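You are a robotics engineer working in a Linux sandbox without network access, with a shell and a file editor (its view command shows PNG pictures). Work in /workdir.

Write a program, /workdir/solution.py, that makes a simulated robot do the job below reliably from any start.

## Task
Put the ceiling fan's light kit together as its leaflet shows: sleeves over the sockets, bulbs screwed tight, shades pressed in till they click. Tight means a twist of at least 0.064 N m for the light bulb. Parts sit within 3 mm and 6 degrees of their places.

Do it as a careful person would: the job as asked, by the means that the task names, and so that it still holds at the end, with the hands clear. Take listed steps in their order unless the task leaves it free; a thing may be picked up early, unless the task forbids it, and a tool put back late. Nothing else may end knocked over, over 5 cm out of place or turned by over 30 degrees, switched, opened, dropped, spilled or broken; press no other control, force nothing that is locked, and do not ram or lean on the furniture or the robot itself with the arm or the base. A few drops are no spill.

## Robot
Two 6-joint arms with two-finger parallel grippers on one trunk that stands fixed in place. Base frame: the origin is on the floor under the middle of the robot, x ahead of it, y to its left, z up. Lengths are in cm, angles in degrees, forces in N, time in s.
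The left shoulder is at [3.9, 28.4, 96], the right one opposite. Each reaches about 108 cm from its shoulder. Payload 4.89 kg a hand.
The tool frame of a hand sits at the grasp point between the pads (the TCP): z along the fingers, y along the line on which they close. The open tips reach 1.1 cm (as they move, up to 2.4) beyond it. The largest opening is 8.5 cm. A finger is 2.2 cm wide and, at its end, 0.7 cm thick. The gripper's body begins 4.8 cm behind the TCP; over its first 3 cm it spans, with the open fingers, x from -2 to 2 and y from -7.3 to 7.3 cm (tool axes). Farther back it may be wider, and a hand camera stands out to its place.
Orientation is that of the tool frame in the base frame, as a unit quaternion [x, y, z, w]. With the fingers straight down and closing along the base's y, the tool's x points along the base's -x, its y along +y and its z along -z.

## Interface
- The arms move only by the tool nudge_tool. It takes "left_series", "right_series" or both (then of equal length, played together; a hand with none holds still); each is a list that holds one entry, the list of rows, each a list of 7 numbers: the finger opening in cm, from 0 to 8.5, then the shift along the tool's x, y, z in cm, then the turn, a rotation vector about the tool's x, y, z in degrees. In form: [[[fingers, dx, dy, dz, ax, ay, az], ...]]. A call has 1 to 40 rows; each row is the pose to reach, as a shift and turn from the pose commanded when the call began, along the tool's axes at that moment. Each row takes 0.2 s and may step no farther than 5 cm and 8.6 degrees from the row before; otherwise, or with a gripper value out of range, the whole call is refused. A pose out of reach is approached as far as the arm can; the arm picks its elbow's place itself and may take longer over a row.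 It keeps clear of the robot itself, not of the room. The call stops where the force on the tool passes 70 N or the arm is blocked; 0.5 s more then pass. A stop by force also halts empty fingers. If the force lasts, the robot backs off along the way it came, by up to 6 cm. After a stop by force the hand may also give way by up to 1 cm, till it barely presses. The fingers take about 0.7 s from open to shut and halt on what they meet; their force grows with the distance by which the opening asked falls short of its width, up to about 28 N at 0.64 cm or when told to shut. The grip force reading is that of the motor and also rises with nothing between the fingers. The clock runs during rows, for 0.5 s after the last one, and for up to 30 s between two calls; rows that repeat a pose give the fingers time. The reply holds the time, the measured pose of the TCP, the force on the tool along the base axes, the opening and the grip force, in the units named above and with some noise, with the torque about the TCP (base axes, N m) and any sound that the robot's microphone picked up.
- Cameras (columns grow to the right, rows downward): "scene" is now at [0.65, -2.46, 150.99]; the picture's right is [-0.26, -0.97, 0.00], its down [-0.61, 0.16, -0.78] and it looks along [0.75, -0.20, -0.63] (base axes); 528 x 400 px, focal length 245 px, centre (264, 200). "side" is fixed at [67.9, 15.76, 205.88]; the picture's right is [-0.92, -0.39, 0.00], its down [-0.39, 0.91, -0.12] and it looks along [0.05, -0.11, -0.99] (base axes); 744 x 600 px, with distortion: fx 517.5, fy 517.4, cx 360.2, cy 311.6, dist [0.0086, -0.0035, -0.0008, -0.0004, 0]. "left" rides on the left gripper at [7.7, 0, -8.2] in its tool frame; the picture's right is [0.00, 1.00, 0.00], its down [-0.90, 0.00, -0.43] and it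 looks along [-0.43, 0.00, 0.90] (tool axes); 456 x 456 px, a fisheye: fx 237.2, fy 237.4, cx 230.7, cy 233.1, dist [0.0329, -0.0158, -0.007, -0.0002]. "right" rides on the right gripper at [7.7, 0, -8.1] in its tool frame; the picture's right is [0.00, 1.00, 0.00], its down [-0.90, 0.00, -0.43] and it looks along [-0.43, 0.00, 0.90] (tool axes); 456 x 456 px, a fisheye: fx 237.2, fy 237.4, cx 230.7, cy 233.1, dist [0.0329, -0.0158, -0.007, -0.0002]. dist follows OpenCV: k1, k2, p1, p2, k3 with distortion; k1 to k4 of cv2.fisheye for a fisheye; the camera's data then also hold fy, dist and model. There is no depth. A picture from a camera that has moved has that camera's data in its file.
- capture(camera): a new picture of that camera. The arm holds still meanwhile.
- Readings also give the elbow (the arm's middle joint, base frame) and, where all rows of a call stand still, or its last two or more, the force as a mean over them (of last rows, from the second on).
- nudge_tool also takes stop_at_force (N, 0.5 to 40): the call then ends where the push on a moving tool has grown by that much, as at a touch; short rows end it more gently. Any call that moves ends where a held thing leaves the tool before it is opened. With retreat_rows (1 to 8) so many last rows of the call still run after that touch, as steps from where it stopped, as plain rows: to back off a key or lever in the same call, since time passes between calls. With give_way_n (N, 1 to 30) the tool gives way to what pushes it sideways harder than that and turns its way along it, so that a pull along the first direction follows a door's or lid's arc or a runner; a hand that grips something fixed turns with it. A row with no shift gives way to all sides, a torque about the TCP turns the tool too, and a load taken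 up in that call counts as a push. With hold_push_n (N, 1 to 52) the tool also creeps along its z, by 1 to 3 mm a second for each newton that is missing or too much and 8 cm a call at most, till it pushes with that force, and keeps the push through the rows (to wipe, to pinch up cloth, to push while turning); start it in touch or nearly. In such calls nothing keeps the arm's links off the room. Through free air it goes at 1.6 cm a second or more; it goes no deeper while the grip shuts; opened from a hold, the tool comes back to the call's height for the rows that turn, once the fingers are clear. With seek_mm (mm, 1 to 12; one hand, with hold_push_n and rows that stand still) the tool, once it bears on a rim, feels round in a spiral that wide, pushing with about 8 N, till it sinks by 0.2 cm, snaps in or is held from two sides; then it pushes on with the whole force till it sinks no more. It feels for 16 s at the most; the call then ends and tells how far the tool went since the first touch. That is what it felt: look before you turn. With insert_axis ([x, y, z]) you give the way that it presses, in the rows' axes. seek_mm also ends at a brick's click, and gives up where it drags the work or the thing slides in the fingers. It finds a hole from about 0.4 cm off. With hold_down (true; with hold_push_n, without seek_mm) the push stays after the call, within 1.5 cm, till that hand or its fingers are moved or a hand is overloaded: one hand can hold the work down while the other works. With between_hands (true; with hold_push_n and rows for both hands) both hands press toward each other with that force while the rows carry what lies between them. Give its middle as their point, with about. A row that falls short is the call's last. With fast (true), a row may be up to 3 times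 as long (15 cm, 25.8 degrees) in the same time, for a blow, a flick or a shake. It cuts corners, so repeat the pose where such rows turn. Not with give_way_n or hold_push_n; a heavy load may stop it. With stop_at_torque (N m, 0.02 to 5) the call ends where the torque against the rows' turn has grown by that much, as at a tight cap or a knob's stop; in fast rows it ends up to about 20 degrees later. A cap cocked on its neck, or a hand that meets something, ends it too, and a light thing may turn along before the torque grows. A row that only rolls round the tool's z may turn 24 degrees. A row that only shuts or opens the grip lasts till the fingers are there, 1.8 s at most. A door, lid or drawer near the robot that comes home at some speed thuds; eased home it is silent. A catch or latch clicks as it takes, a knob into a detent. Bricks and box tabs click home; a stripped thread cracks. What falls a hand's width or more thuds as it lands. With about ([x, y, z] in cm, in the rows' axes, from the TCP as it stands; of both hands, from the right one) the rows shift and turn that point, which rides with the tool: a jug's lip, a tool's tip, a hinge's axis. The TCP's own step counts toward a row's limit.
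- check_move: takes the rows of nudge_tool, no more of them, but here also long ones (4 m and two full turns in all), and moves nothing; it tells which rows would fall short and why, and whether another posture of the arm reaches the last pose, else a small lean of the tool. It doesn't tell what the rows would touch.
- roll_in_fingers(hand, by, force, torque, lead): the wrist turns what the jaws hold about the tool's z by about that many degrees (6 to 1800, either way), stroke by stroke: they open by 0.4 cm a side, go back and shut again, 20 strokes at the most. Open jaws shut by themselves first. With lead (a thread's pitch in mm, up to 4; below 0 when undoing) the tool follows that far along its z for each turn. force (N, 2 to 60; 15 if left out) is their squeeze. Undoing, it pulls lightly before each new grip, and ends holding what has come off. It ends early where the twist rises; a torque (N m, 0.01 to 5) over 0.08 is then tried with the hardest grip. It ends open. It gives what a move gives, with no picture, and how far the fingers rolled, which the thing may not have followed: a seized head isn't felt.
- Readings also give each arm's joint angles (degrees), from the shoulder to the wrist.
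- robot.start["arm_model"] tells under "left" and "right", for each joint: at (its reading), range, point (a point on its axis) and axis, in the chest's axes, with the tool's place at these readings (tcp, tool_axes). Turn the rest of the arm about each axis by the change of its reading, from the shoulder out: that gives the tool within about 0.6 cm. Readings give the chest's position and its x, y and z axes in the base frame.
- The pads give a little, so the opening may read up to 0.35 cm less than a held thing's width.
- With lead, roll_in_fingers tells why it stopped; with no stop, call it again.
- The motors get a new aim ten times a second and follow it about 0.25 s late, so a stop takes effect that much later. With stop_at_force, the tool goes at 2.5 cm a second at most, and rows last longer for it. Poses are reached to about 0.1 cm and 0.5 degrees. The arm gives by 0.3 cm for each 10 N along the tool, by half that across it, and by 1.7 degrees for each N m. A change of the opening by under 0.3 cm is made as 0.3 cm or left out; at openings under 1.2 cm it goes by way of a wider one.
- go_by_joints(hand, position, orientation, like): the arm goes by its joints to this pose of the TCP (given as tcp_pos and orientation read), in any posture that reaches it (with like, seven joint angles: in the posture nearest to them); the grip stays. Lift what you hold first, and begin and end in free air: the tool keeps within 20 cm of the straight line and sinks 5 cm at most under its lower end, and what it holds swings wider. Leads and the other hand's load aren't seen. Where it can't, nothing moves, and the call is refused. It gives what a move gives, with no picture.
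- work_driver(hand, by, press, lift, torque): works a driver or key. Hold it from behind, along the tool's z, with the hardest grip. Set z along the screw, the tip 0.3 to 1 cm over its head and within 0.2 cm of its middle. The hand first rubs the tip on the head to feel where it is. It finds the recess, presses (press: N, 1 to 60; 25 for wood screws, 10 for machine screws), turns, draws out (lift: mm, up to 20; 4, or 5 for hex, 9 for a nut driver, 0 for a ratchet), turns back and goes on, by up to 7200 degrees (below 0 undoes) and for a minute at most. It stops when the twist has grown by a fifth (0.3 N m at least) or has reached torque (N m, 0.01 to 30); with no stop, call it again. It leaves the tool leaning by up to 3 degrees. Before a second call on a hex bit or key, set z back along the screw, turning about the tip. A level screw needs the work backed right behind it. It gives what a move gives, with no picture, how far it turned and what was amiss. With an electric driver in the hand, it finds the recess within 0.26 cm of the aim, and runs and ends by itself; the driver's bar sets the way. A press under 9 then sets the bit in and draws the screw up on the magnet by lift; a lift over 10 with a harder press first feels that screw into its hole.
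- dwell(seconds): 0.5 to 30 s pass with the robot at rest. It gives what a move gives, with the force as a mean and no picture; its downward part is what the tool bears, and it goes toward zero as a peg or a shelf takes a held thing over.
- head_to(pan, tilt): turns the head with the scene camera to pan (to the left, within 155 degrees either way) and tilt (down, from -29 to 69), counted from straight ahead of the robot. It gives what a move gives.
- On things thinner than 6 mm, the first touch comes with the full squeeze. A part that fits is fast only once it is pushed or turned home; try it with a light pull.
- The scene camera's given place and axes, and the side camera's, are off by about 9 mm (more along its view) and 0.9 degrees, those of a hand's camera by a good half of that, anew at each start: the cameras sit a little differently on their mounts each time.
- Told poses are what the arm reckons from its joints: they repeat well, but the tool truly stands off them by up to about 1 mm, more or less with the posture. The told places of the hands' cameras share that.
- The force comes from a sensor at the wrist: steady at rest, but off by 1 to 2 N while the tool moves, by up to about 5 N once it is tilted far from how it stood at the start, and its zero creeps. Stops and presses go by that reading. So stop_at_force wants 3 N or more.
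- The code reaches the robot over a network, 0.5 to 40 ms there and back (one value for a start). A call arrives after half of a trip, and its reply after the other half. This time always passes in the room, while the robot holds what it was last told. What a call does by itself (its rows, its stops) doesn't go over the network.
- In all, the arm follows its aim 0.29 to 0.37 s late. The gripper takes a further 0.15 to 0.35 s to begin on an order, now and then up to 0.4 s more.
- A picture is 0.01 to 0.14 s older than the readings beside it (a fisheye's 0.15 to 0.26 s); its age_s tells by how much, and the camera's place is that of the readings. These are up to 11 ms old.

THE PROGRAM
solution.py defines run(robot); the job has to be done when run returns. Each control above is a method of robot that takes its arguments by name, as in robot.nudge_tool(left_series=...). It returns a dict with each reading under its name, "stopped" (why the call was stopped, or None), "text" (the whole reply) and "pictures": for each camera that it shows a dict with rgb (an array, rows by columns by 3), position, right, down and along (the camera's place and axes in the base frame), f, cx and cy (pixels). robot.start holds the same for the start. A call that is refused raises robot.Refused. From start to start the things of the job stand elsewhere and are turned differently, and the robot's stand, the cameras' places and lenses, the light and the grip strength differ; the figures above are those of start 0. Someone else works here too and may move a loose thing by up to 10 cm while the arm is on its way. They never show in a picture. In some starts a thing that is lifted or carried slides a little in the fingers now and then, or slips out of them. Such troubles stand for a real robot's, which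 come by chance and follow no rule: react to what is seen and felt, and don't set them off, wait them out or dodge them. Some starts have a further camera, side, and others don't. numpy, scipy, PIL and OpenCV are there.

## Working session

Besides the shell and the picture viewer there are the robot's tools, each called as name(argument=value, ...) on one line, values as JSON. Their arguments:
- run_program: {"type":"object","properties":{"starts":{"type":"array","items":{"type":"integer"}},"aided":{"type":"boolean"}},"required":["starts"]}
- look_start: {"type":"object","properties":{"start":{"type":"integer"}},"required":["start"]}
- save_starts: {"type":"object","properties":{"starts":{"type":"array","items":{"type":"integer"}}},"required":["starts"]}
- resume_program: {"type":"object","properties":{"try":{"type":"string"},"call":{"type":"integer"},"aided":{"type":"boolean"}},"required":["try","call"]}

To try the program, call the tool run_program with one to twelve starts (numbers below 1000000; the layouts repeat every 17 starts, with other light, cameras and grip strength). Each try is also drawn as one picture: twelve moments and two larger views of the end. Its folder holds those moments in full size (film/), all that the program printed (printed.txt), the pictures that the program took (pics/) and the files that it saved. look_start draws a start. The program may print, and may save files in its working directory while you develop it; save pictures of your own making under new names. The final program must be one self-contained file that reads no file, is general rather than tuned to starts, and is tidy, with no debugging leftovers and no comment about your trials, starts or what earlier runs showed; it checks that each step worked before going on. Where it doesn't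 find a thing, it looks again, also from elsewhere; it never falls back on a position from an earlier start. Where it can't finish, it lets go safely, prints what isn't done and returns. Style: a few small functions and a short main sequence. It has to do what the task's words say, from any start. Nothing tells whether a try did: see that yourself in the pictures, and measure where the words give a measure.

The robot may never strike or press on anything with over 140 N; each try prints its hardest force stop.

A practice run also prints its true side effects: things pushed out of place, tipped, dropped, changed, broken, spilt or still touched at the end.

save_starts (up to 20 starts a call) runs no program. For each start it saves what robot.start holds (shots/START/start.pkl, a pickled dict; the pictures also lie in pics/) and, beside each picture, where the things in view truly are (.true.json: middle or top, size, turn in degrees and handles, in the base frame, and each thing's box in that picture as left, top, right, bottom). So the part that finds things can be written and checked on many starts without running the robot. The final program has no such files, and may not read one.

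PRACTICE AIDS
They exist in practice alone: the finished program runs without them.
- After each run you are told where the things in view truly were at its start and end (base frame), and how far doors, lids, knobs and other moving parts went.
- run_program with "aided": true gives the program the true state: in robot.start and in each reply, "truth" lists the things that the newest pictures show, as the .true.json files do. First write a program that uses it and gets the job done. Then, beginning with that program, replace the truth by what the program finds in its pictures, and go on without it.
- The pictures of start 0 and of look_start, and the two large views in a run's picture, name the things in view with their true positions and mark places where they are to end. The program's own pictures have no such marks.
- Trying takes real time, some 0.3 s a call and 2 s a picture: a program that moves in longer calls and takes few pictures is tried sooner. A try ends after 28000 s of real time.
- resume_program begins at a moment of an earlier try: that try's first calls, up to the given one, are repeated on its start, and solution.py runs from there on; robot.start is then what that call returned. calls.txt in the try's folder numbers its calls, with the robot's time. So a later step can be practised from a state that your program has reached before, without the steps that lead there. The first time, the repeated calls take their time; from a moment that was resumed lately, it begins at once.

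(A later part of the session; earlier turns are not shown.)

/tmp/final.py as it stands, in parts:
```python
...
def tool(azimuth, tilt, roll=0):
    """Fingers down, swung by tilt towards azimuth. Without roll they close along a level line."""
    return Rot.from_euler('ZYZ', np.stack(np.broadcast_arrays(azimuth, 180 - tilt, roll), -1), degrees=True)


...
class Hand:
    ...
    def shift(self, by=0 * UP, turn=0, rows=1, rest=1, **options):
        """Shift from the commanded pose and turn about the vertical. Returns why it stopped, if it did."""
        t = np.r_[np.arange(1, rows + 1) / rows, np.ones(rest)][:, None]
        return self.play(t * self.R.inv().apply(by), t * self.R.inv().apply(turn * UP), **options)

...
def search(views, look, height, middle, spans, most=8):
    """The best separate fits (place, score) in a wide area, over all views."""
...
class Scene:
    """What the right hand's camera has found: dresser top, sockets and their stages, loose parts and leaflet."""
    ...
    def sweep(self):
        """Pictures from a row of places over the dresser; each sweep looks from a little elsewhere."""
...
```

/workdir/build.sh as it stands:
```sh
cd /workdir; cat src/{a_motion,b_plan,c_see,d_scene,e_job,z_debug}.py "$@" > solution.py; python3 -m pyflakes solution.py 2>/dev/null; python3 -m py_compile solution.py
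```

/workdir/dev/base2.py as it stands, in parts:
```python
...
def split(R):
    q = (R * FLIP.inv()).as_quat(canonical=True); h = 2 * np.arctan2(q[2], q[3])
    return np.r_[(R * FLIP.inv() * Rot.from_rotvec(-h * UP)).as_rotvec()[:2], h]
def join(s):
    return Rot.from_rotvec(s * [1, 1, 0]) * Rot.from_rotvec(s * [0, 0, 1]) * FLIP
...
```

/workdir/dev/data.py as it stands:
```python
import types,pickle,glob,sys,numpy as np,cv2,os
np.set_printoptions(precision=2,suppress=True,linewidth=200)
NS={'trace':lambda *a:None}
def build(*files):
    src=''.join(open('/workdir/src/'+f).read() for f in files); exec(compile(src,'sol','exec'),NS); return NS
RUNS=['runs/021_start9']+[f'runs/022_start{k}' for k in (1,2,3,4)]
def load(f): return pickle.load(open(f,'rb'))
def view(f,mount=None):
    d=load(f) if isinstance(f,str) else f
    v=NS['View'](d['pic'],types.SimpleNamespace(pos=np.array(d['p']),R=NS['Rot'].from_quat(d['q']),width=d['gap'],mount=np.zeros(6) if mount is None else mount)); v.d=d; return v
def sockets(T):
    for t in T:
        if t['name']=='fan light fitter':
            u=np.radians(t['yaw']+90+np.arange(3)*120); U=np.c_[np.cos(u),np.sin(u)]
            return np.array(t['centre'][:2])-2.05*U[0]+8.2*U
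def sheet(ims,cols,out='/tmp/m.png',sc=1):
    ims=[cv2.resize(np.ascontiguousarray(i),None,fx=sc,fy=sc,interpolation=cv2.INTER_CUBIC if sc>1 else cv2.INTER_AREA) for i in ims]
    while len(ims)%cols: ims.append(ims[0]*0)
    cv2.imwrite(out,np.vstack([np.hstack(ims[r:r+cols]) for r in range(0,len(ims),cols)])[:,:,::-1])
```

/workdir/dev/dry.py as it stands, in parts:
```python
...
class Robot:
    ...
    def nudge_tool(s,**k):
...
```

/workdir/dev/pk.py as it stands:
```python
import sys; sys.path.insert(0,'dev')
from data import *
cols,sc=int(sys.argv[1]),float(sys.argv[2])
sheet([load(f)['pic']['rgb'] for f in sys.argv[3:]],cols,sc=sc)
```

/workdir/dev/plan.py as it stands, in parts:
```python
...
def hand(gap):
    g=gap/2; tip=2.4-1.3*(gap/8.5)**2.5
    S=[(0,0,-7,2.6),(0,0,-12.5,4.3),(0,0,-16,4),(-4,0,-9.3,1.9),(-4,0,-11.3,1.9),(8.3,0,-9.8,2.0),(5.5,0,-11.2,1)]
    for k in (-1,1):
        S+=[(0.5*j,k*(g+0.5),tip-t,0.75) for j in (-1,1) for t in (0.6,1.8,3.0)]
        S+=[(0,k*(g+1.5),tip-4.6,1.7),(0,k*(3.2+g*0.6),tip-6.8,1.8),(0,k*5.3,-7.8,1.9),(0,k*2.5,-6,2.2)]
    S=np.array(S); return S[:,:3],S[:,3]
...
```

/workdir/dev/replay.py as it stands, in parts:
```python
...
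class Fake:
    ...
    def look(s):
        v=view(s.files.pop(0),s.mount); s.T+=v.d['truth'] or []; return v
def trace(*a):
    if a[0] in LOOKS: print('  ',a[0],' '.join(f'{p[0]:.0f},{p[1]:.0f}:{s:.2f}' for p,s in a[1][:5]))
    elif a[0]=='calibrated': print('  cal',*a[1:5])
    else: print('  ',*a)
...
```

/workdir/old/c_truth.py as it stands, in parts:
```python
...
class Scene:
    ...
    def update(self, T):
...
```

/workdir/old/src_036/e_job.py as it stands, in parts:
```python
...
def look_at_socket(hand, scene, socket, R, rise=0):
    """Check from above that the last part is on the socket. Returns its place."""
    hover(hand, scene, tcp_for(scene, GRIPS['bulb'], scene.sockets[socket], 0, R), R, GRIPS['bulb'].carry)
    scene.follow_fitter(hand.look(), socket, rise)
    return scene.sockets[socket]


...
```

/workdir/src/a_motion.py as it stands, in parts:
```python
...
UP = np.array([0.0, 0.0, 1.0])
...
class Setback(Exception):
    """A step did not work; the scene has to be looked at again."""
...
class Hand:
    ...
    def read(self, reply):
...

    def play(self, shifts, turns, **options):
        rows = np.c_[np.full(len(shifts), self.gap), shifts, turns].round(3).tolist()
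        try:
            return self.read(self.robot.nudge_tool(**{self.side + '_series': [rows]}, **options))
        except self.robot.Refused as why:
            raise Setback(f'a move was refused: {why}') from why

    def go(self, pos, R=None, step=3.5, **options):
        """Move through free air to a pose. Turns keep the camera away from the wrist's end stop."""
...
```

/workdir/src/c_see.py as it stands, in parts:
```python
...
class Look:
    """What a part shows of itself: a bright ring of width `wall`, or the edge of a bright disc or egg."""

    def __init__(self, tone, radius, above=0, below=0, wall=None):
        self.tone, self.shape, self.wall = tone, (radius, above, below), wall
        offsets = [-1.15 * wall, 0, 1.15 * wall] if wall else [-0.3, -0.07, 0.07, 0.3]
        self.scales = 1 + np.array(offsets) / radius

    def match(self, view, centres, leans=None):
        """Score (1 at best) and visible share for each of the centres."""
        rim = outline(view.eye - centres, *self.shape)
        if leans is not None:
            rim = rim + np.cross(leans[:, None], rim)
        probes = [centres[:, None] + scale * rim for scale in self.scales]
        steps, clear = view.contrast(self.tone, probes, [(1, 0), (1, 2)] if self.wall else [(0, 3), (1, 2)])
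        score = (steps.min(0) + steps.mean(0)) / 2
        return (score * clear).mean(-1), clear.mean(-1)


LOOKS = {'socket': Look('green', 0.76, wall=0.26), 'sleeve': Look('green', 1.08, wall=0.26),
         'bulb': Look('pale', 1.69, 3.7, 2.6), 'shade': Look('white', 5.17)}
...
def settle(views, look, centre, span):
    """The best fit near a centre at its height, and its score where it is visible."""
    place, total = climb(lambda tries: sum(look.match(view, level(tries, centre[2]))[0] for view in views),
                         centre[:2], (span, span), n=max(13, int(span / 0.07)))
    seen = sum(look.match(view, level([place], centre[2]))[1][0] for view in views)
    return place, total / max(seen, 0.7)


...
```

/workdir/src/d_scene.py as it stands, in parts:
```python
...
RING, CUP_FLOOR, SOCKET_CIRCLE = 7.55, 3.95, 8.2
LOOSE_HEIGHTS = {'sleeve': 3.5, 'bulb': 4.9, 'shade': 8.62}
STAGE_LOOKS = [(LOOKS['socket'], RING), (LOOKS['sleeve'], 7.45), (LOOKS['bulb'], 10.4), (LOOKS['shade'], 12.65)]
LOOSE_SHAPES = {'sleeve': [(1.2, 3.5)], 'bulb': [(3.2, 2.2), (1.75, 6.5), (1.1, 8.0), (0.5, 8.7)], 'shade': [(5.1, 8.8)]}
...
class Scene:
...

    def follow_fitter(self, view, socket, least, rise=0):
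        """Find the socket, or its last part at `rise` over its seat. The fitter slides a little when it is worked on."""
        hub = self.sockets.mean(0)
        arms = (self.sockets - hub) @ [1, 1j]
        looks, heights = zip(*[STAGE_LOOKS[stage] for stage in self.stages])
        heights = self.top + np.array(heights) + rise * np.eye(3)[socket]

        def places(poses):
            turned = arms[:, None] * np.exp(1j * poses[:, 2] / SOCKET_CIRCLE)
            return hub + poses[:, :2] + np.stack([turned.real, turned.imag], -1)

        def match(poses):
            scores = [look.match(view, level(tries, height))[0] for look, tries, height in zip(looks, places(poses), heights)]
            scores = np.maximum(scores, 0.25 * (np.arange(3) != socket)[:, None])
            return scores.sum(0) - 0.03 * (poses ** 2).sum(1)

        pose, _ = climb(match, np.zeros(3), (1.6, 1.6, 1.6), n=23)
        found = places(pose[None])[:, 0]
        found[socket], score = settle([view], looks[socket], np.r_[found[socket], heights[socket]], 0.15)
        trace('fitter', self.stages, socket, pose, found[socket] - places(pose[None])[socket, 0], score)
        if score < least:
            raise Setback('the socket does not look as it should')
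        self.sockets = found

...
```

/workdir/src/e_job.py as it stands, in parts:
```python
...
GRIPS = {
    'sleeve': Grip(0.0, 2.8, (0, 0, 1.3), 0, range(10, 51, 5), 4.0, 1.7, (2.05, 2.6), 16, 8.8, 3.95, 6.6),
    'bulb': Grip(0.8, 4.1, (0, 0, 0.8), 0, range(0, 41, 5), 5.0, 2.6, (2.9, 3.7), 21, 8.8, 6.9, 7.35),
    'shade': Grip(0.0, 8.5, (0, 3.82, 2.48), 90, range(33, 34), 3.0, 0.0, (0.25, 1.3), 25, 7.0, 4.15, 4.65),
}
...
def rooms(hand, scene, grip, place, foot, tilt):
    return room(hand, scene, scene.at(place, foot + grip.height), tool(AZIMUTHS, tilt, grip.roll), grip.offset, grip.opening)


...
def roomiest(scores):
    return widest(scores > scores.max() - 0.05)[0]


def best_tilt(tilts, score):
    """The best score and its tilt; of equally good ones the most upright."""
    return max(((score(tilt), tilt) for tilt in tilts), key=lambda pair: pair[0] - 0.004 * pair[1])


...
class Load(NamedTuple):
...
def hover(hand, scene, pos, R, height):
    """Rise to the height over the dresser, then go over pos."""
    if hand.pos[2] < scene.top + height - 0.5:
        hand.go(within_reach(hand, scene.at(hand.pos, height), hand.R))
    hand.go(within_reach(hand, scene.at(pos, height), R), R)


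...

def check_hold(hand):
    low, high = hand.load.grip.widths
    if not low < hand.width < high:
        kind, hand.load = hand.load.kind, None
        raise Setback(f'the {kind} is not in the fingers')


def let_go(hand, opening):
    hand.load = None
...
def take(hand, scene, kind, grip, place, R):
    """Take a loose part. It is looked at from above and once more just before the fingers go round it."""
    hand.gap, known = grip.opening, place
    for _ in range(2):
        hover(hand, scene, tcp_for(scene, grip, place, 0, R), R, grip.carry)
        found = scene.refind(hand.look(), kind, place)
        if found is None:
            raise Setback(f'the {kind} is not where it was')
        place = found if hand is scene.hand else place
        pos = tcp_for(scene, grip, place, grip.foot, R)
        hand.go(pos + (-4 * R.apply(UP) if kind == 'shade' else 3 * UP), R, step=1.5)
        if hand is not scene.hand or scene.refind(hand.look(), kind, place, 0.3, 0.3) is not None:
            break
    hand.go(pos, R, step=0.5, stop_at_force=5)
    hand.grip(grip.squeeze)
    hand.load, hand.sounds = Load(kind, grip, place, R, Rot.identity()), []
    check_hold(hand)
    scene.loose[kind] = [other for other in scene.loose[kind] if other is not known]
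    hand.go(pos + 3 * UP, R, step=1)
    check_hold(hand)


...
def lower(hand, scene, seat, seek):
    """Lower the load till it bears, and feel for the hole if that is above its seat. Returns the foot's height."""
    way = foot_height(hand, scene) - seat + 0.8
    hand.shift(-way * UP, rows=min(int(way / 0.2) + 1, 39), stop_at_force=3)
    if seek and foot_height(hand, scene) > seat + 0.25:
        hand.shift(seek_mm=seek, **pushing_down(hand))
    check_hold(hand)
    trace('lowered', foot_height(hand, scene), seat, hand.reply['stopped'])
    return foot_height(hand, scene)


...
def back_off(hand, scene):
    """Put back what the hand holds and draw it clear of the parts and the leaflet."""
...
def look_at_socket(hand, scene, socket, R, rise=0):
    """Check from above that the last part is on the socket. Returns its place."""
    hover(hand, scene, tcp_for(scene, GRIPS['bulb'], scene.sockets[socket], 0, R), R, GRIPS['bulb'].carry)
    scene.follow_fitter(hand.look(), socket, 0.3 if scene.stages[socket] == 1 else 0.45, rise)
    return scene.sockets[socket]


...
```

```bash
cd /workdir && show(){ awk -v a=$2 -v b=$3 '/^[0-9]+ /{n=$1} n>=a && n<=b' runs/$1/log.txt | cut -c1-170; }; show 040_start64 66 112 | grep -vE "sweep|picture"; python3 dev/pk.py 3 1.3 runs/040_start60/{215,247,279}*.pkl; cp /tmp/m.png /tmp/m60.png
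```

```text
>> fitter (1, 1, 0) 1 [0.02 0.00 0.00] [-0.04 0.02] 0.56
>> chosen sleeve 2 1.29 30 [96.51 4.70]
67 t154 r take/hover/go [93.93 3.41 101.82] zyz [ 28 150   0] F [-0.3 -1.8 -1.6] tw 0.02 w 4.0 
>> refind sleeve [96.51 4.70] [-0.02 0.02] 0.92
69 t157 r fetch_and_put_on/take/go [95.94 4.49 92.80] zyz [ 28 150   0] F [ 0.2 -1.6 -1.1] tw 0.01 w 4.0 
>> refind sleeve [96.49 4.72] [0.04 -0.04] 0.86
71 t159 r fetch_and_put_on/take/go [95.91 4.40 89.71] zyz [ 29 150   0] F [-0.2 -1.6 -1. ] tw 0.01 w 4.0 
72 t162 r take/grip/shift [95.91 4.40 89.71] zyz [ 29 150   0] F [-0.3 -1.6 -1. ] tw 0.01 w 2.25 
73 t164 r fetch_and_put_on/take/go [95.98 4.40 92.79] zyz [ 29 150   1] F [-0.2 -1.8 -1.6] tw 0.01 w 2.25 
74 t165 r line_up/hover/go [94.12 3.42 101.83] zyz [ 29 150   1] F [-0.1 -1.6 -1.7] tw 0.01 w 1.6  the held thing left the tool; the commanded pose is now the measured on
75 t166 r set_down/hover/go [93.99 3.38 101.83] zyz [ 28 150   0] F [ 0.2 -1.3 -1.5] tw 0.01 w 1.6 
76 t173 r back_off/set_down/shift [95.86 4.46 92.20] zyz [ 28 150   0] F [ 0.  -1.9 -1.2] tw 0.02 w 1.6 
77 t177 r set_down/lower/shift [95.88 4.49 89.21] zyz [ 28 150   0] F [-0.2 -1.8 -1.3] tw 0.02 w 1.6  the force on the tool changed by as much as was asked; the commanded
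78 t179 r let_go/grip/shift [95.88 4.49 89.21] zyz [ 28 150   0] F [-0.2 -1.9 -1.2] tw 0.02 w 3.08 
79 t180 r back_off/let_go/shift [94.08 3.49 92.71] zyz [ 28 150   0] F [ 0.3 -1.8 -1.5] tw 0.02 w 3.08 
80 t182 r back_off/hover/go [93.91 3.42 101.80] zyz [ 28 150   0] F [-0.3 -1.8 -1.2] tw 0.03 w 3.08 
81 t184 r back_off/hover/go [94.14 -8.50 101.83] zyz [ 28 150   0] F [ 0.  -1.6 -1.5] tw 0.02 w 3.08 
82 t186 r back_off/hover/go [92.75 -9.01 117.01] zyz [ 28 150   0] F [-0.2 -1.6 -1.5] tw 0.03 w 3.12 
83 t187 r back_off/hover/go [92.85 -9.03 117.01] zyz [ 28 150   0] F [-0.3 -2.2 -1.7] tw 0.02 w 3.08 
>> survey 1.57 [[97.41 -18.71] [89.16 -6.96] [83.16 -19.96]]
>> stage 1 0.01
>> shade (([88.75 -38.25], 0.69), ([78.50 -51.75], 0.64), ([72.00 -37.25], 0.61), ([61.25 -54.00], 0.11), ([96.25 34.50], 0.11), ([88.75 25.00], 0.11), ([72.50 1.50], 0.1
>> bulb (([76.75 4.00], 0.57), ([83.00 5.00], 0.55), ([70.25 3.00], 0.53), ([97.50 -18.75], 0.31), ([89.25 -7.00], 0.29), ([91.75 14.75], 0.25), ([93.75 -39.00], 0.25), (
>> sleeve (([93.75 3.50], 0.34), ([61.75 32.75], 0.08), ([59.75 31.75], 0.07), ([61.75 28.50], 0.06), ([61.75 26.50], 0.05), ([59.75 27.00], 0.05), ([61.25 22.75], 0.05),
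>> leaflet [77.54 17.17 -0.06] 0.75
>> chosen sleeve 2 1.30 25 [93.85 3.45]
97 t221 r take/hover/go [92.07 2.59 101.95] zyz [ 29 155   0] F [ 0.1 -1.6 -0.5] tw 0.01 w 4.0 
>> refind sleeve [93.85 3.45] [-0.01 -0.01] 0.89
99 t224 r fetch_and_put_on/take/go [93.39 3.19 92.76] zyz [ 29 155   0] F [-0.4 -1.8 -1. ] tw 0.02 w 4.0 
>> refind sleeve [93.85 3.44] [0.02 0.06] 0.67
101 t226 r fetch_and_put_on/take/go [93.39 3.21 89.82] zyz [ 29 155   0] F [ 0.1 -1.5 -0.7] tw 0.01 w 4.0 
102 t228 r take/grip/shift [93.39 3.22 89.82] zyz [ 29 155   0] F [ 0.  -1.3 -0.6] tw 0.01 w 2.25 
103 t230 r fetch_and_put_on/take/go [93.35 3.09 92.83] zyz [ 29 155   0] F [ 0.1 -1.5 -1.3] tw 0.03 w 2.25 
104 t232 r line_up/hover/go [92.21 2.51 101.79] zyz [ 29 155   0] F [ 0.  -1.8 -1.4] tw 0.02 w 2.25 
105 t234 r line_up/hover/go [82.54 -20.07 101.80] zyz [ 15 155   1] F [ 0.3 -1.5 -1.1] tw 0.00 w 2.25 
>> fitter (1, 1, 0) 2 [-0.00 0.01 -0.00] [0.00 0.01] 0.96
107 t236 r line_up/hover/go [82.63 -20.06 101.77] zyz [ 15 155   0] F [ 0.2 -1.  -1.1] tw 0.01 w 2.25 
108 t239 r put_on/line_up/go [82.64 -20.06 98.63] zyz [ 15 155   0] F [ 0.2 -1.2 -0.8] tw 0.00 w 2.25 
109 t241 r put_on/lower/shift [82.66 -20.06 97.43] zyz [ 15 155   0] F [-0.2 -1.6 -0.5] tw 0.00 w 2.25  the force on the tool changed by as much as was asked; the command
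110 t249 r put_on/lower/shift [82.63 -20.25 93.85] zyz [ 15 155   0] F [ 0.3 -1.  -0.3] tw 0.01 w 2.25  it sank and bears again, or is held from two sides; the commanded 
>> lowered 4.05 3.95 stopped in row 2 (right hand): it sank and bears again, or is held from two sides; the commanded pose is now the measured one
111 t250 r let_go/grip/shift [82.63 -20.25 93.85] zyz [ 15 155   0] F [-0.1 -1.4 -0.9] tw 0.01 w 4.0 
112 t252 r put_on/let_go/shift [80.95 -20.67 97.45] zyz [ 15 155   0] F [ 0.2 -1.  -1.2] tw 0.01 w 4.0 
```

View /tmp/m60.png

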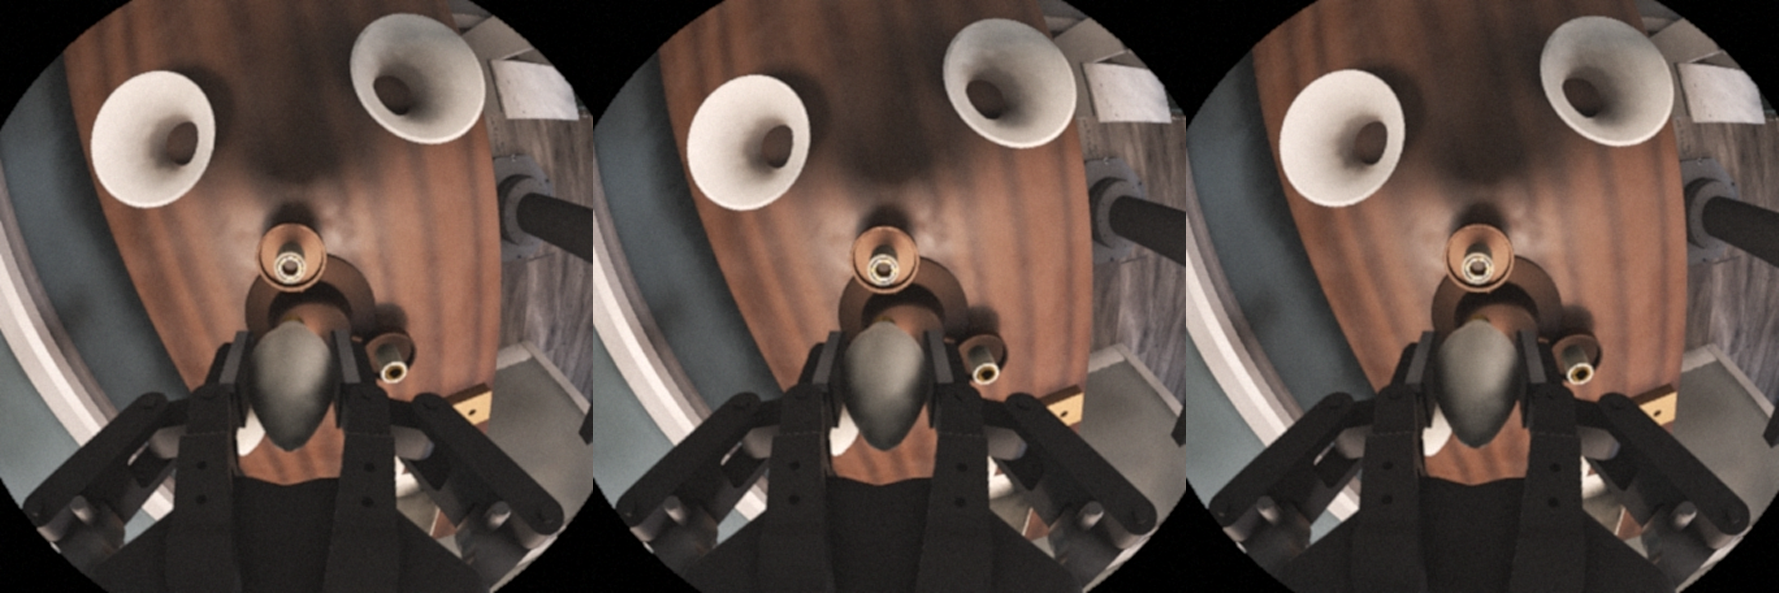

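```bash
cd /workdir && cat > dev/slides.py <<'EOF'
import re,sys,glob,numpy as np
for f in sorted(sum([glob.glob(f'runs/{p}*/log.txt') for p in sys.argv[1:]],[])):
    L=[l for l in open(f) if not l.startswith('      ')]; out=[]; w=None; kind=''
    for i,l in enumerate(L):
        if l.startswith('>> chosen'): kind=l.split()[2][:2]+l.split()[3]
        m=re.search(r' w ([\d.]+)',l)
        if m and 'take/grip' in l: w=float(m[1])
        elif m and w and re.search('take/go|hover/go|line_up/go',l):
            if abs(float(m[1])-w)>0.06: out.append(f'{kind}@{l.split()[0]}:w{w}>{m[1]}')
            w=float(m[1])
        elif m: w=None
        if l.startswith('>> lowered'):
            foot,seat=map(float,l.split()[2:4])
            if seat==3.95 and 4.2<foot<5.4: out.append(f'{kind}:foot{foot}')
        if l.startswith('>> shade slide'):
            v=np.array(re.findall(r'\[([^\]]*)\]',l)[0].split(),float)
            if abs(v[1])>0.3 or abs(v[0])>0.3 or abs(v[2:]).max()>0.05: out.append(f'{kind}:{v}')
        if l.startswith('>> slide') and kind.startswith('bu'):
            v=np.array(re.findall(r'\[([^\]]*)\]',l)[1].split(),float)
            if abs(v).max()>0: out.append(f'{kind}:lean{np.linalg.norm(v):.0f}')
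    print(f.split('/')[1],*out)
EOF
python3 dev/slides.py 032 036 040
```

```text
032_start35
032_start36
032_start37
032_start39
032_start40
032_start41
032_start42
032_start43
032_start44 sl0@37:w2.36>2.24
032_start45 sl0@36:w2.29>2.23 sl0:foot4.78
032_start46 sh1@411:w0.63>0.57
032_start47
036_start48
036_start49 sl2@75:w2.35>2.23 bu2:lean6 sh1:[ 0.04 -0.33  0.01  0.01] sh2:[ 0.04 -0.41  0.01  0.01]
036_start50
036_start51 sh0:[-0.06 -0.35  0.01 -0.01] sh1:[-0.03 -0.52  0.02  0.02]
036_start52 sh1:[ 0.07 -0.4   0.01  0.02] sh2:[-0.03 -0.31  0.    0.01]
036_start53
036_start54 bu0:lean4 bu1:lean3 bu2:lean5
036_start55 bu0:lean4 bu0:lean9 bu1:lean10 sh1:[ 0.   -0.35 -0.    0.03] sh2:[-0.01 -0.32  0.01 -0.  ]
036_start56 bu1@218:w3.46>3.34 bu1:lean6 bu1:lean7 sh2:[ 0.16 -0.43  0.02 -0.01]
036_start57 bu1:lean8 bu1:lean10 sh1:[-0.14  0.39 -0.03  0.  ] sh2:[-0.13  0.33 -0.01  0.02]
036_start58 bu0:lean3 bu1:lean4 bu1:lean4 bu2:lean4 bu2:lean8 sh1:[ 0.01 -0.34  0.    0.03] sh2:[ 0.05 -0.32  0.    0.01]
036_start59 bu2:lean3
040_start60
040_start61 sh0@381:w0.72>0.64 sh0:[-0.01  0.46 -0.02 -0.03] sh2@446:w0.68>0.6
040_start62 bu2:lean3 sh1:[ 0.   -0.4   0.03 -0.01] sh2@547:w0.67>0.59
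040_start63
040_start64 sl0@36:w2.45>2.35 sl2@74:w2.25>1.6 bu1:lean3
040_start65 bu1:lean4 sh1:[-0.03 -0.32 -0.    0.02]
040_start66 sh1@423:w0.73>0.64
040_start67 bu0:lean3 bu1:lean7
040_start68
040_start69
040_start70 bu0:lean3
040_start71
```

```bash
cd /workdir && python3 dev/replay.py runs/040_start64 2>&1 | grep -E "runs|Err"; python3 - <<'EOF'
import json,glob
f=sorted(glob.glob('shots/*/pics/*scene*.true.json'))[0]; d=json.load(open(f)); d=d if isinstance(d,list) else d.get('things',d)
print([t for t in d if 'sleeve' in t['name']][:1])
EOF
cat > dev/rs.py <<'EOF'

def restore(robot, run, stages):
    left, right = Hand(robot, 'left'), Hand(robot, 'right'); d = pickle.load(open(f'/workdir/runs/{run}/scene.pk', 'rb'))
    scene = Scene(right); right.mount[:] = d.pop('mount'); scene.__dict__.update(d); scene.stages = stages; scene.surveys = 1
    return left, right, scene
EOF
cat > dev/t20.py <<'EOF'
def run(robot):
    left, right, scene = restore(robot, '040_start64', [0, 0, 0])
    for kind, times in (('sleeve', 3), ('bulb', 1), ('shade', 1)):
        grip = GRIPS[kind]
        for place in list(scene.loose[kind]):
            for k in range(times):
                best, tilt = best_tilt(grip.tilts, lambda t: rooms(right, scene, grip, place, grip.foot, t).max())
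                R = tool(roomiest(rooms(right, scene, grip, place, grip.foot, tilt)), tilt, grip.roll)
                try:
                    take(right, scene, kind, grip, place, R)
                    hover(right, scene, right.pos + np.array([0, -12, 0]) * (kind == 'bulb') + np.array([-5, 0, 0]) * (kind == 'bulb'), R, grip.carry)
                except Setback as why:
                    print(kind, why); right.load = None; back_off(right, scene); break
                at = right.pos + right.R.apply(grip.offset)
                right.gap = right.width + 0.5; right.load = None; right.sounds = []
                right.shift(np.array([0, -1.5 * k, 0]), rows=5, rest=10)
                T = [t for t in robot.capture(camera='scene')['truth'] + robot.capture(camera='right')['truth'] if t['name'].endswith(kind)]
                t = min(T, key=lambda t: np.hypot(*(t['centre'] - at)[:2]))
                print(kind, k, at.round(1), '->', t['centre'], 'tilt', t.get('tilt'), right.sounds)
                right.look()
                place = np.array(t['centre'][:2]); scene.loose[kind].append(place)
                if (t.get('tilt') or 0) > 10: break
    back_off(right, scene); scene.sweep()
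EOF
bash build.sh dev/rs.py dev/t20.py
```

```text
runs/040_start64
[{'name': 'socket sleeve', 'centre': [71.0, 16.3, 87.5], 'size': [2.4, 2.4, 3.5], 'yaw': -15.0, 'tilt': 0, 'foot_top_z': [85.8, 89.3], 'box': [160, 221, 169, 233]}]
```

resume_program(try="040_start64", call=28, aided=true)

```text
start 64: the program crashed; ended at 214 s after 118 calls; force stops 0; side effects: fan bulb0 on the floor; picture: runs/041_start64/film.png
truly, at the start (base frame, cm): fan light fitter middle [91.8, -16.1, 89.6], turned -115.0 degrees; socket sleeve middle [69.7, 15.2, 87.5], turned 14.0 degrees; socket sleeve middle [79.0, 12.3, 87.5], turned -19.0 degrees; socket sleeve middle [96.6, 4.7, 87.5], turned 7.0 degrees; light bulb middle [70.4, 2.9, 90.5], turned 9.0 degrees; bell shade middle [72.2, -37.2, 90.2], turned 4.0 degrees; light bulb middle [76.8, 3.9, 90.5], turned 9.0 degrees; bell shade middle [88.9, -38.2, 90.2], turned -6.0 degrees; light bulb middle [83.2, 4.9, 90.5], turned 9.0 degrees; bell shade middle [78.6, -51.9, 90.2], turned -20.0 degrees; light kit leaflet middle [88.5, 37.5, 99.1], turned -93.0 degrees; bulb holder middle [76.8, 3.9, 86.9], turned -81.0 degrees; hall chest first left drawer middle [79.9, 39.0, 72.1], slid to 0.0 (shut 0.0, open 30.0)
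truly, at the end (base frame, cm): 
truly, parts that move: hall chest first left drawer slides from 0 (shut) to 300 (open) mm: 0 at the start, 0 to 0 on the way, 0 at the end; hall chest first right drawer slides from 0 (shut) to 300 (open) mm: 0 at the start, 0 to 0 on the way, 0 at the end; hall chest first centre drawer slides from 0 (shut) to 300 (open) mm: 0 at the start, 0 to 0 on the way, 0 at the end; hall chest second centre drawer slides from 0 (shut) to 300 (open) mm: 0 at the start, 0 to 0 on the way, 0 at the end; hall chest second right drawer slides from 0 (shut) to 300 (open) mm: 0 at the start, 0 to 0 on the way, 0 at the end
sleeve 0 [ 78.5  12.  100.6] -> [78.4, 11.9, 87.5] tilt 0 ['heard: thud']
sleeve 1 [ 78.3  12.  100.5] -> [80.7, 10.7, 86.9] tilt 90 ['heard: thud']
sleeve 0 [ 94.6   3.6 100.6] -> [99.4, 1.2, 86.9] tilt 90 ['heard: thud']
sleeve 0 [ 69.6  15.2 100.6] -> [69.7, 15.3, 87.5] tilt 0 ['heard: thud']
sleeve 1 [ 69.6  15.2 100.5] -> [70.8, 11.6, 86.9] tilt 90 ['heard: thud']
bulb 0 [ 71.7  -8.1 105.9] -> [73.4, -5.3, 87.4] tilt 73 ['heard: thud']
bulb 0 [ 78.2  -7.  106. ] -> [78.3, -6.9, 89.8] tilt 0 ['heard: thud']
bulb 0 [ 65.2  -9.1 106. ] -> [73.4, -5.3, 87.4] tilt 73 ['heard: thud, thud, thud, thud']
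Traceback (most recent call last):
  File "solution.py", line 958, in run
    t = min(T, key=lambda t: np.hypot(*(t['centre'] - at)[:2]))
ValueError: min() iterable argument is empty
```

```bash
cd /workdir && ls runs/041_start64/*.pkl | tr '\n' ' ' | sed 's#runs/041_start64/##g'; python3 dev/pk.py 3 1.2 $(ls runs/041_start64/*_.pkl runs/041_start64/*[0-9]_.pkl 2>/dev/null | sort -u | sed -n '2p;3p;5p;6p;7p;9p')
```

```text
002_take.pkl 004_take.pkl 011_.pkl 013_take.pkl 015_take.pkl 022_.pkl 024_take.pkl 026_take.pkl 033_.pkl 035_take.pkl 037_take.pkl 044_.pkl 046_take.pkl 048_take.pkl 055_.pkl 058_take.pkl 060_take.pkl 067_.pkl 069_take.pkl 071_take.pkl 078_.pkl 080_take.pkl 082_take.pkl 089_.pkl 092_take.pkl 094_take.pkl 
```

View /tmp/m.png

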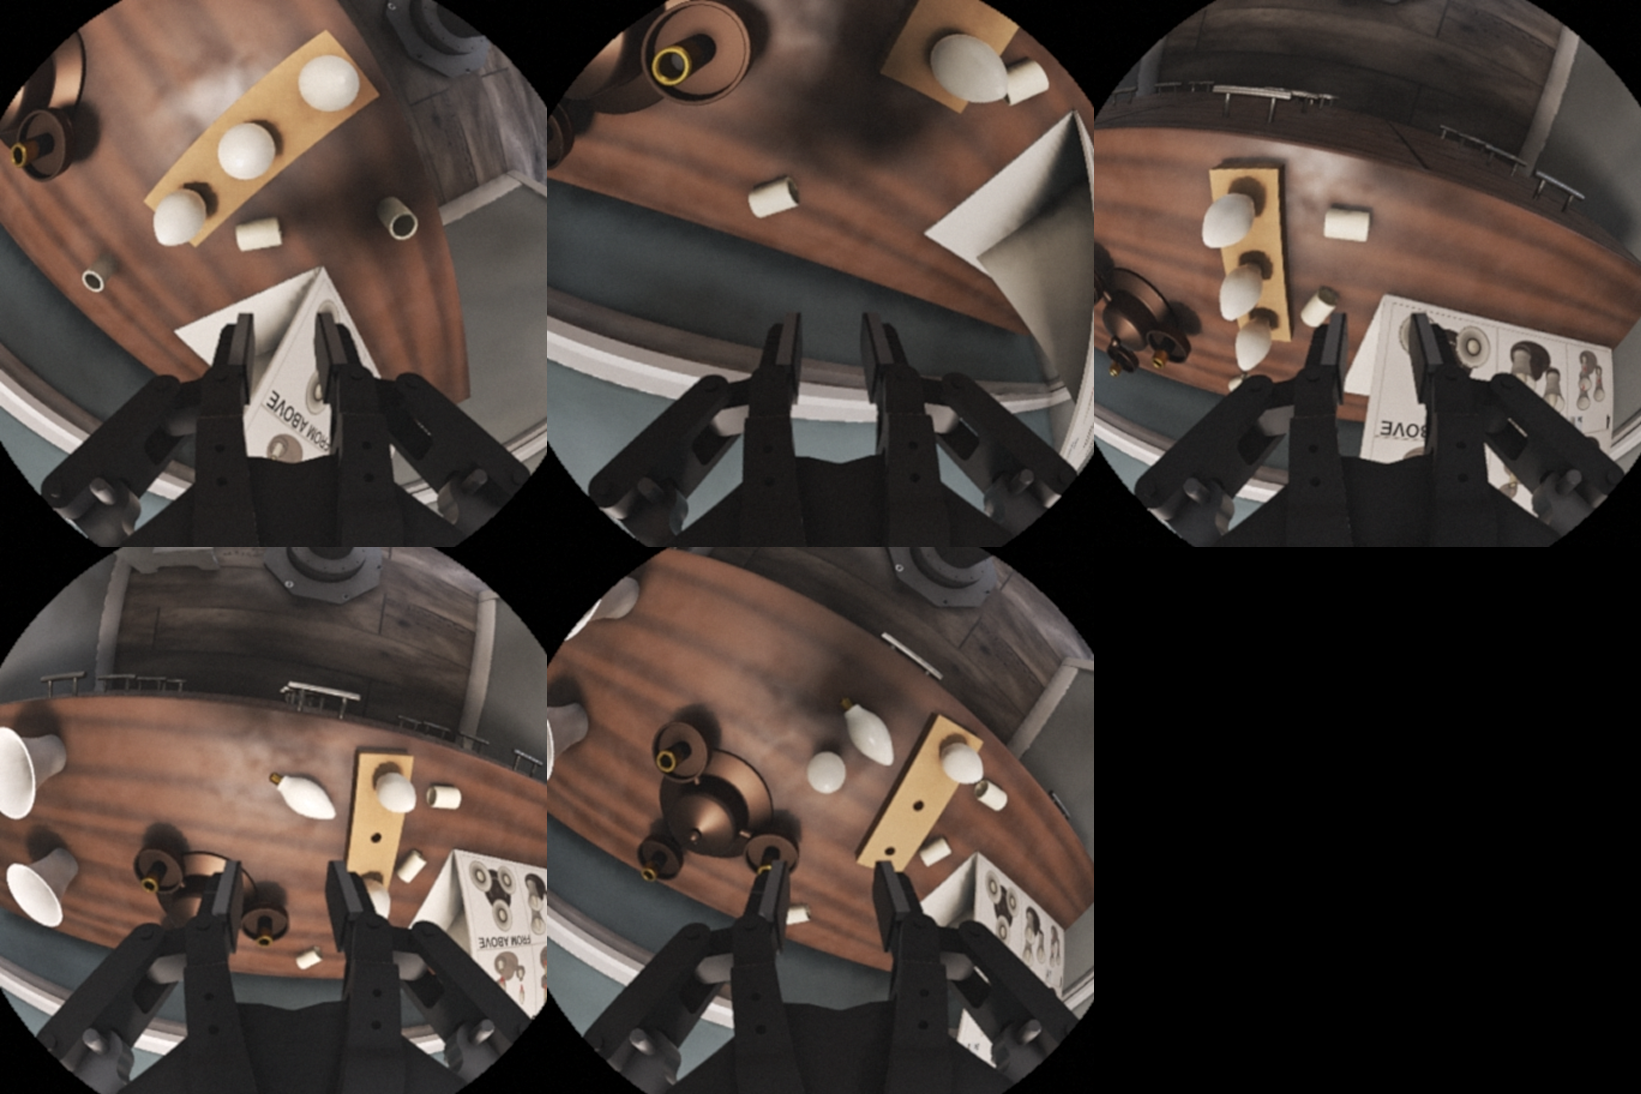

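```bash
cd /workdir && cat dev/data.py | head -30; cat > dev/glare.py <<'EOF'
import sys,re; sys.path.insert(0,'dev')
from data import *
globals().update(build('a_motion.py','b_plan.py','c_see.py','d_scene.py'))
V={'green':Look('green',1.08,wall=0.26),'white':Look('white',1.08,wall=0.26),'pale':Look('pale',1.08,wall=0.26),'gwide':Look('green',0.93,wall=0.5),'wwide':Look('white',0.95,wall=0.45)}
rows=[];absent=[]
for run in sorted(glob.glob('runs/036*')+glob.glob('runs/040*')):
    L=open(run+'/log.txt').read().splitlines(); top=None
    for i,l in enumerate(L):
        if l.startswith('>> calibrated'): top=np.mean([float(x.split()[2]) for x in re.findall(r'\[([^\[\]]*)\]',l)[2:]])-RING
        if l.startswith('>> fitter'):
            m=re.match(r'>> fitter \((\d), (\d), (\d)\) (\d)',l); st=int(m[int(m[4])+1])
            if st>1 or '036_start50' in run or '036_start48' in run: continue
            f=run+'/'+L[i-1].split()[-1]+'.pkl'; d=pickle.load(open(f,'rb')); v=view(f,d['mount'])
            c=d['p']+Rot.from_quat(d['q']).apply([0,0,1.0]); c=np.r_[c[:2]+[1,0],top+7.45]
            base=settle([v],V['green'] if st else LOOKS['socket'],c,3.0)
            res=[settle([v],k,np.r_[base[0],c[2]],1.0 if st else 0.2) for k in V.values()]
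            (rows if st else absent).append([s for p,s in res]+[np.linalg.norm(p-base[0]) for p,s in res])
            if st and min(s for p,s in res)<0.25: print(f[5:],np.round(rows[-1],2))
rows=np.array(rows); print(len(rows),list(V))
for q in (0,5,50): print('score pct',q,np.percentile(rows[:,:5],q,axis=0).round(2))
for q in (50,95,100): print('dev pct',q,np.percentile(rows[:,5:],q,axis=0).round(2))
for q in (50,100): print('absent',q,np.percentile(np.array(absent)[:,:5],q,axis=0).round(2))
EOF
python3 dev/glare.py 2>&1 | tail -30
```

```text
import types,pickle,glob,sys,numpy as np,cv2,os
np.set_printoptions(precision=2,suppress=True,linewidth=200)
NS={'trace':lambda *a:None}
def build(*files):
    src=''.join(open('/workdir/src/'+f).read() for f in files); exec(compile(src,'sol','exec'),NS); return NS
RUNS=['runs/021_start9']+[f'runs/022_start{k}' for k in (1,2,3,4)]
def load(f): return pickle.load(open(f,'rb'))
def view(f,mount=None):
    d=load(f) if isinstance(f,str) else f
    v=NS['View'](d['pic'],types.SimpleNamespace(pos=np.array(d['p']),R=NS['Rot'].from_quat(d['q']),width=d['gap'],mount=np.zeros(6) if mount is None else mount)); v.d=d; return v
def sockets(T):
    for t in T:
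        if t['name']=='fan light fitter':
            u=np.radians(t['yaw']+90+np.arange(3)*120); U=np.c_[np.cos(u),np.sin(u)]
            return np.array(t['centre'][:2])-2.05*U[0]+8.2*U
def sheet(ims,cols,out='/tmp/m.png',sc=1):
    ims=[cv2.resize(np.ascontiguousarray(i),None,fx=sc,fy=sc,interpolation=cv2.INTER_CUBIC if sc>1 else cv2.INTER_AREA) for i in ims]
    while len(ims)%cols: ims.append(ims[0]*0)
    cv2.imwrite(out,np.vstack([np.hstack(ims[r:r+cols]) for r in range(0,len(ims),cols)])[:,:,::-1])
040_start60/215_put_on_line_up.pkl [0.18 0.18 0.15 0.8  0.88 0.08 0.2  0.28 0.27 0.27]
040_start60/247_put_on_line_up.pkl [0.19 0.24 0.23 0.8  0.89 0.   0.12 0.1  0.25 0.05]
040_start60/279_put_on_line_up.pkl [0.23 0.24 0.22 0.78 0.85 0.   0.08 0.15 0.23 0.23]
144 ['green', 'white', 'pale', 'gwide', 'wwide']
score pct 0 [0.18 0.18 0.15 0.78 0.62]
score pct 5 [0.37 0.51 0.44 0.83 0.74]
score pct 50 [0.63 0.9  0.84 0.92 0.88]
dev pct 50 [0.   0.04 0.07 0.1  0.04]
dev pct 95 [0.01 0.09 0.1  0.32 0.29]
dev pct 100 [0.08 0.2  0.28 0.35 0.35]
absent 50 [ 0.13  0.18 -0.    0.57  0.11]
absent 100 [0.3  0.28 0.23 0.91 0.41]
```

```bash
cd /workdir && cat > dev/glare2.py <<'EOF'
import sys,re; sys.path.insert(0,'dev')
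from data import *
globals().update(build('a_motion.py','b_plan.py','c_see.py','d_scene.py'))
def mk(tone,inner,r=1.08,outer=1.38):
    k=Look(tone,r,wall=0.26); k.scales=np.array([inner,r,outer])/r; return k
V={'green':mk('green',.78),'white':mk('white',.78),'g.4':mk('green',.4),'w.4':mk('white',.4),'w.5':mk('white',.5),'w.4/1.1':mk('white',.4,1.12,1.34)}
E=[];S=[]
for run in sorted(glob.glob('runs/032*')):
    L=open(run+'/log.txt').read().splitlines(); l=[l for l in L if l.startswith('>> calibrated')][0]
    rings=np.array([x.split() for x in re.findall(r'\[([^\[\]]*)\]',l)[2:]],float); top=rings[:,2].mean()-RING; off=None
    for f in sorted(glob.glob(run+'/*.pkl')):
        d=load(f); T=d['truth']
        if off is None and sockets(T) is not None:
            S0=sockets(T); off=np.mean([r[:2]-S0[np.linalg.norm(S0-r[:2],axis=1).argmin()] for r in rings],0)
        if not re.search('put_on|line_up|look_at|install',f) or 'take' in f: continue
        c=d['p']+Rot.from_quat(d['q']).apply([0,0,1.0])
        t=[t for t in T if t['name']=='socket sleeve' and abs(t['centre'][2]-91.5)<.2 and np.hypot(*(t['centre']-c)[:2])<4]
        if not t or [b for b in T if b['name']=='light bulb' and b['centre'][2]<98 and np.hypot(*np.subtract(b['centre'],t[0]['centre'])[:2])<1]: continue
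        v=view(f,d['mount']); p0=np.array(t[0]['centre'][:2])+off
        res=[settle([v],k,np.r_[p0,top+7.45],1.0) for k in V.values()]
        E.append([np.linalg.norm(p-p0) for p,s in res]); S.append([s for p,s in res])
print(len(E),list(V))
for q in (50,90,100): print('err',q,np.percentile(E,q,axis=0).round(2))
for q in (0,5,50): print('score',q,np.percentile(S,q,axis=0).round(2))
EOF
python3 dev/glare2.py; python3 - <<'EOF'
s=open('/workdir/dev/glare.py').read()
import re
s=re.sub(r"V=\{.*\n","""def mk(tone,inner,r=1.08,outer=1.38):
    k=Look(tone,r,wall=0.26); k.scales=np.array([inner,r,outer])/r; return k
V={'green':mk('green',.78),'g.4':mk('green',.4),'w.4':mk('white',.4),'w.5':mk('white',.5),'w.4/1.1':mk('white',.4,1.12,1.34)}
""",s)
open('/workdir/dev/glare.py','w').write(s)
EOF
python3 dev/glare.py
```

```text
36 ['green', 'white', 'g.4', 'w.4', 'w.5', 'w.4/1.1']
err 50 [0.1  0.09 0.06 0.06 0.06 0.06]
err 90 [0.18 0.15 0.11 0.12 0.11 0.11]
err 100 [0.2  0.21 0.15 0.15 0.15 0.14]
score 0 [0.33 0.38 0.75 0.83 0.77 0.8 ]
score 5 [0.34 0.48 0.81 0.86 0.84 0.82]
score 50 [0.62 0.84 0.92 0.94 0.95 0.92]
040_start60/215_put_on_line_up.pkl [0.18 0.73 0.83 0.82 0.8  0.   0.15 0.16 0.17 0.17]
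040_start60/247_put_on_line_up.pkl [0.19 0.77 0.87 0.86 0.84 0.12 0.14 0.13 0.13 0.13]
040_start60/279_put_on_line_up.pkl [0.23 0.73 0.82 0.81 0.79 0.01 0.12 0.13 0.14 0.15]
144 ['green', 'g.4', 'w.4', 'w.5', 'w.4/1.1']
score pct 0 [0.18 0.73 0.82 0.81 0.79]
score pct 5 [0.37 0.82 0.89 0.88 0.87]
score pct 50 [0.63 0.93 0.95 0.95 0.94]
dev pct 50 [0.   0.08 0.08 0.08 0.09]
dev pct 95 [0.01 0.12 0.12 0.13 0.13]
dev pct 100 [0.12 0.15 0.17 0.17 0.17]
absent 50 [0.13 0.3  0.22 0.16 0.21]
absent 100 [0.3  0.52 0.37 0.33 0.35]
```

```bash
cd /workdir && python3 - <<'EOF'
def edit(p,*pairs):
    s=open(p).read()
    for a,b in pairs:
        assert s.count(a)==1,(s.count(a),a)
        s=s.replace(a,b)
    open(p,'w').write(s)
edit('src/c_see.py',
('''    """What a part shows of itself: a bright ring of width `wall`, or the edge of a bright disc or egg."""

    def __init__(self, tone, radius, above=0, below=0, wall=None):
        self.tone, self.shape, self.wall = tone, (radius, above, below), wall
        offsets = [-1.15 * wall, 0, 1.15 * wall] if wall else [-0.3, -0.07, 0.07, 0.3]
''','''    """What a part shows of itself: a bright ring round a dark bore, or the edge of a bright disc or egg."""

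    def __init__(self, tone, radius, above=0, below=0, bore=None):
        self.tone, self.shape, self.bore = tone, (radius, above, below), bore
        offsets = [bore - radius, 0, 0.3] if bore else [-0.3, -0.07, 0.07, 0.3]
'''),
("if self.wall else","if self.bore else"),
("Look('green', 0.76, wall=0.26), 'sleeve': Look('green', 1.08, wall=0.26),","Look('green', 0.76, bore=0.46), 'sleeve': Look('green', 1.08, bore=0.78),"))
edit('src/d_scene.py',
("(LOOKS['sleeve'], 7.45)","(Look('white', 1.08, bore=0.5), 7.45)"),
("def follow_fitter(self, view, socket, least, rise=0):","def follow_fitter(self, view, socket, rise=0, least=0.45):"))
edit('src/a_motion.py',
('''            return self.read(self.robot.nudge_tool(**{self.side + '_series': [rows]}, **options))
        except self.robot.Refused as why:
            raise Setback(f'a move was refused: {why}') from why
''','''            stopped = self.read(self.robot.nudge_tool(**{self.side + '_series': [rows]}, **options))
        except self.robot.Refused as why:
            raise Setback(f'a move was refused: {why}') from why
        if self.load and not self.load.grip.widths[0] < self.width < self.load.grip.widths[1]:
            lost, self.load = self.load, None
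            raise Setback(f'the {lost.kind} is not in the fingers')
        return stopped
'''),
('''    def play(self, shifts, turns, **options):
''','''    def play(self, shifts, turns, **options):
        """Make a move and check that the load, if there is one, is still held."""
'''))
edit('src/e_job.py',
('''def check_hold(hand):
    low, high = hand.load.grip.widths
    if not low < hand.width < high:
        kind, hand.load = hand.load.kind, None
        raise Setback(f'the {kind} is not in the fingers')


''',''),
('''    hand.grip(grip.squeeze)
    hand.load, hand.sounds = Load(kind, grip, place, R, Rot.identity()), []
    check_hold(hand)
''','''    hand.load, hand.sounds = Load(kind, grip, place, R, Rot.identity()), []
    hand.grip(grip.squeeze)
'''),
('''    hand.go(pos + 3 * UP, R, step=1)
    check_hold(hand)
''','''    hand.go(pos + 3 * UP, R, step=1)
'''),
("    check_hold(hand)\n    trace('lowered'","    trace('lowered'"),
("    check_hold(hand)\n    view = ","    view = "),
("scene.follow_fitter(hand.look(), socket, 0.3 if scene.stages[socket] == 1 else 0.45, rise)","scene.follow_fitter(hand.look(), socket, rise)"))
EOF
grep -n check_hold src/*.py; bash build.sh
cat > dev/surv.py <<'EOF'
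import sys,re; sys.path.insert(0,'dev')
from data import *
globals().update(build('a_motion.py','b_plan.py','c_see.py','d_scene.py'))
for run in sorted(glob.glob('runs/036*')+glob.glob('runs/040*')):
    L=open(run+'/log.txt').read().splitlines(); l=[l for l in L if l.startswith('>> calibrated')][0]
    rings=np.array([x.split() for x in re.findall(r'\[([^\[\]]*)\]',l)[2:]],float); top=rings[:,2].mean()-RING
    for i,l in enumerate(L):
        if l.startswith('>> survey') and 'None' not in l:
            P=np.array([x.split() for x in re.findall(r'\[([^\[\]]*)\]',l)],float)
            F=[run+'/'+x.split()[-1]+'.pkl' for x in L[i-14:i] if ' picture ' in x][-6:]; V=[view(f,load(f)['mount']) for f in F]
            st=[x for x in L[:i] if x.startswith('>> fitter')]; st=st[-1][10:19] if st else ''
            fits=search(V,STAGE_LOOKS[1][0],top+7.45,P.mean(0),(21,21))
            print(run[5:],st,np.round([settle(V,STAGE_LOOKS[1][0],np.r_[p,top+7.45],0.6)[1] for p in P],2),'search',' '.join(f'{s:.2f}{"*"*bool(np.linalg.norm(P-p,axis=1).min()<.5)}' for p,s in fits[:5]))
EOF
python3 dev/surv.py 2>&1 | awk '!seen[$1$2$3$4]++'
```

```text
036_start51 (1, 1, 0) [0.88 0.83 0.12] search 0.76* 0.71* 0.15 0.10 0.09
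036_start54 (1, 1, 1) [0.13 0.85 0.76] search 0.74* 0.64* 0.13 0.12 0.11
036_start55 (0, 0, 0) [0.08 0.07 0.07] search 0.20 0.15 0.11 0.10 0.08
036_start55 (1, 1, 1) [0.84 0.86 0.81] search 0.75* 0.70* 0.69* 0.12 0.12
036_start55 (2, 2, 2) [-0.   -0.01  0.02] search 0.12 0.08 0.07 0.06 0.06
036_start56 (1, 0, 0) [0.83 0.04 0.02] search 0.62* 0.09 0.09 0.08 0.07
036_start57 (1, 1, 0) [0.84 0.74 0.05] search 0.67* 0.54* 0.13 0.10 0.09
036_start57 (2, 1, 1) [0.02 0.86 0.8 ] search 0.72* 0.64* 0.14 0.11 0.11
036_start58 (1, 1, 1) [0.13 0.82 0.69] search 0.66* 0.55* 0.12 0.10 0.09
040_start60 (2, 1, 1) [-0.03  0.77  0.73] search 0.62* 0.56* 0.10 0.06 0.05
040_start62 (1, 0, 0) [0.8  0.09 0.06] search 0.63* 0.11 0.11 0.10 0.08
040_start64 (1, 1, 0) [0.77 0.81 0.09] search 0.69* 0.67* 0.16 0.12 0.11
040_start65 (2, 2, 2) [-0.01  0.01 -0.04] search 0.11 0.11 0.09 0.08 0.08
```

```bash
cd /workdir && cat > dev/t21.py <<'EOF'
def run(robot):
    right = Hand(robot, 'right'); right.gap = 2.6; out = []
    for k in range(24):
        right.shift(turn=-0.6 if k < 12 else -2, about=[0, 0, 0.8]); out.append(round(float(right.twist), 2))
    print(out, right.sounds, right.width)
    right.grip(5); right.shift(4 * UP, rows=4); right.look()
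EOF
bash build.sh dev/t21.py
```

```text
(no output)
```

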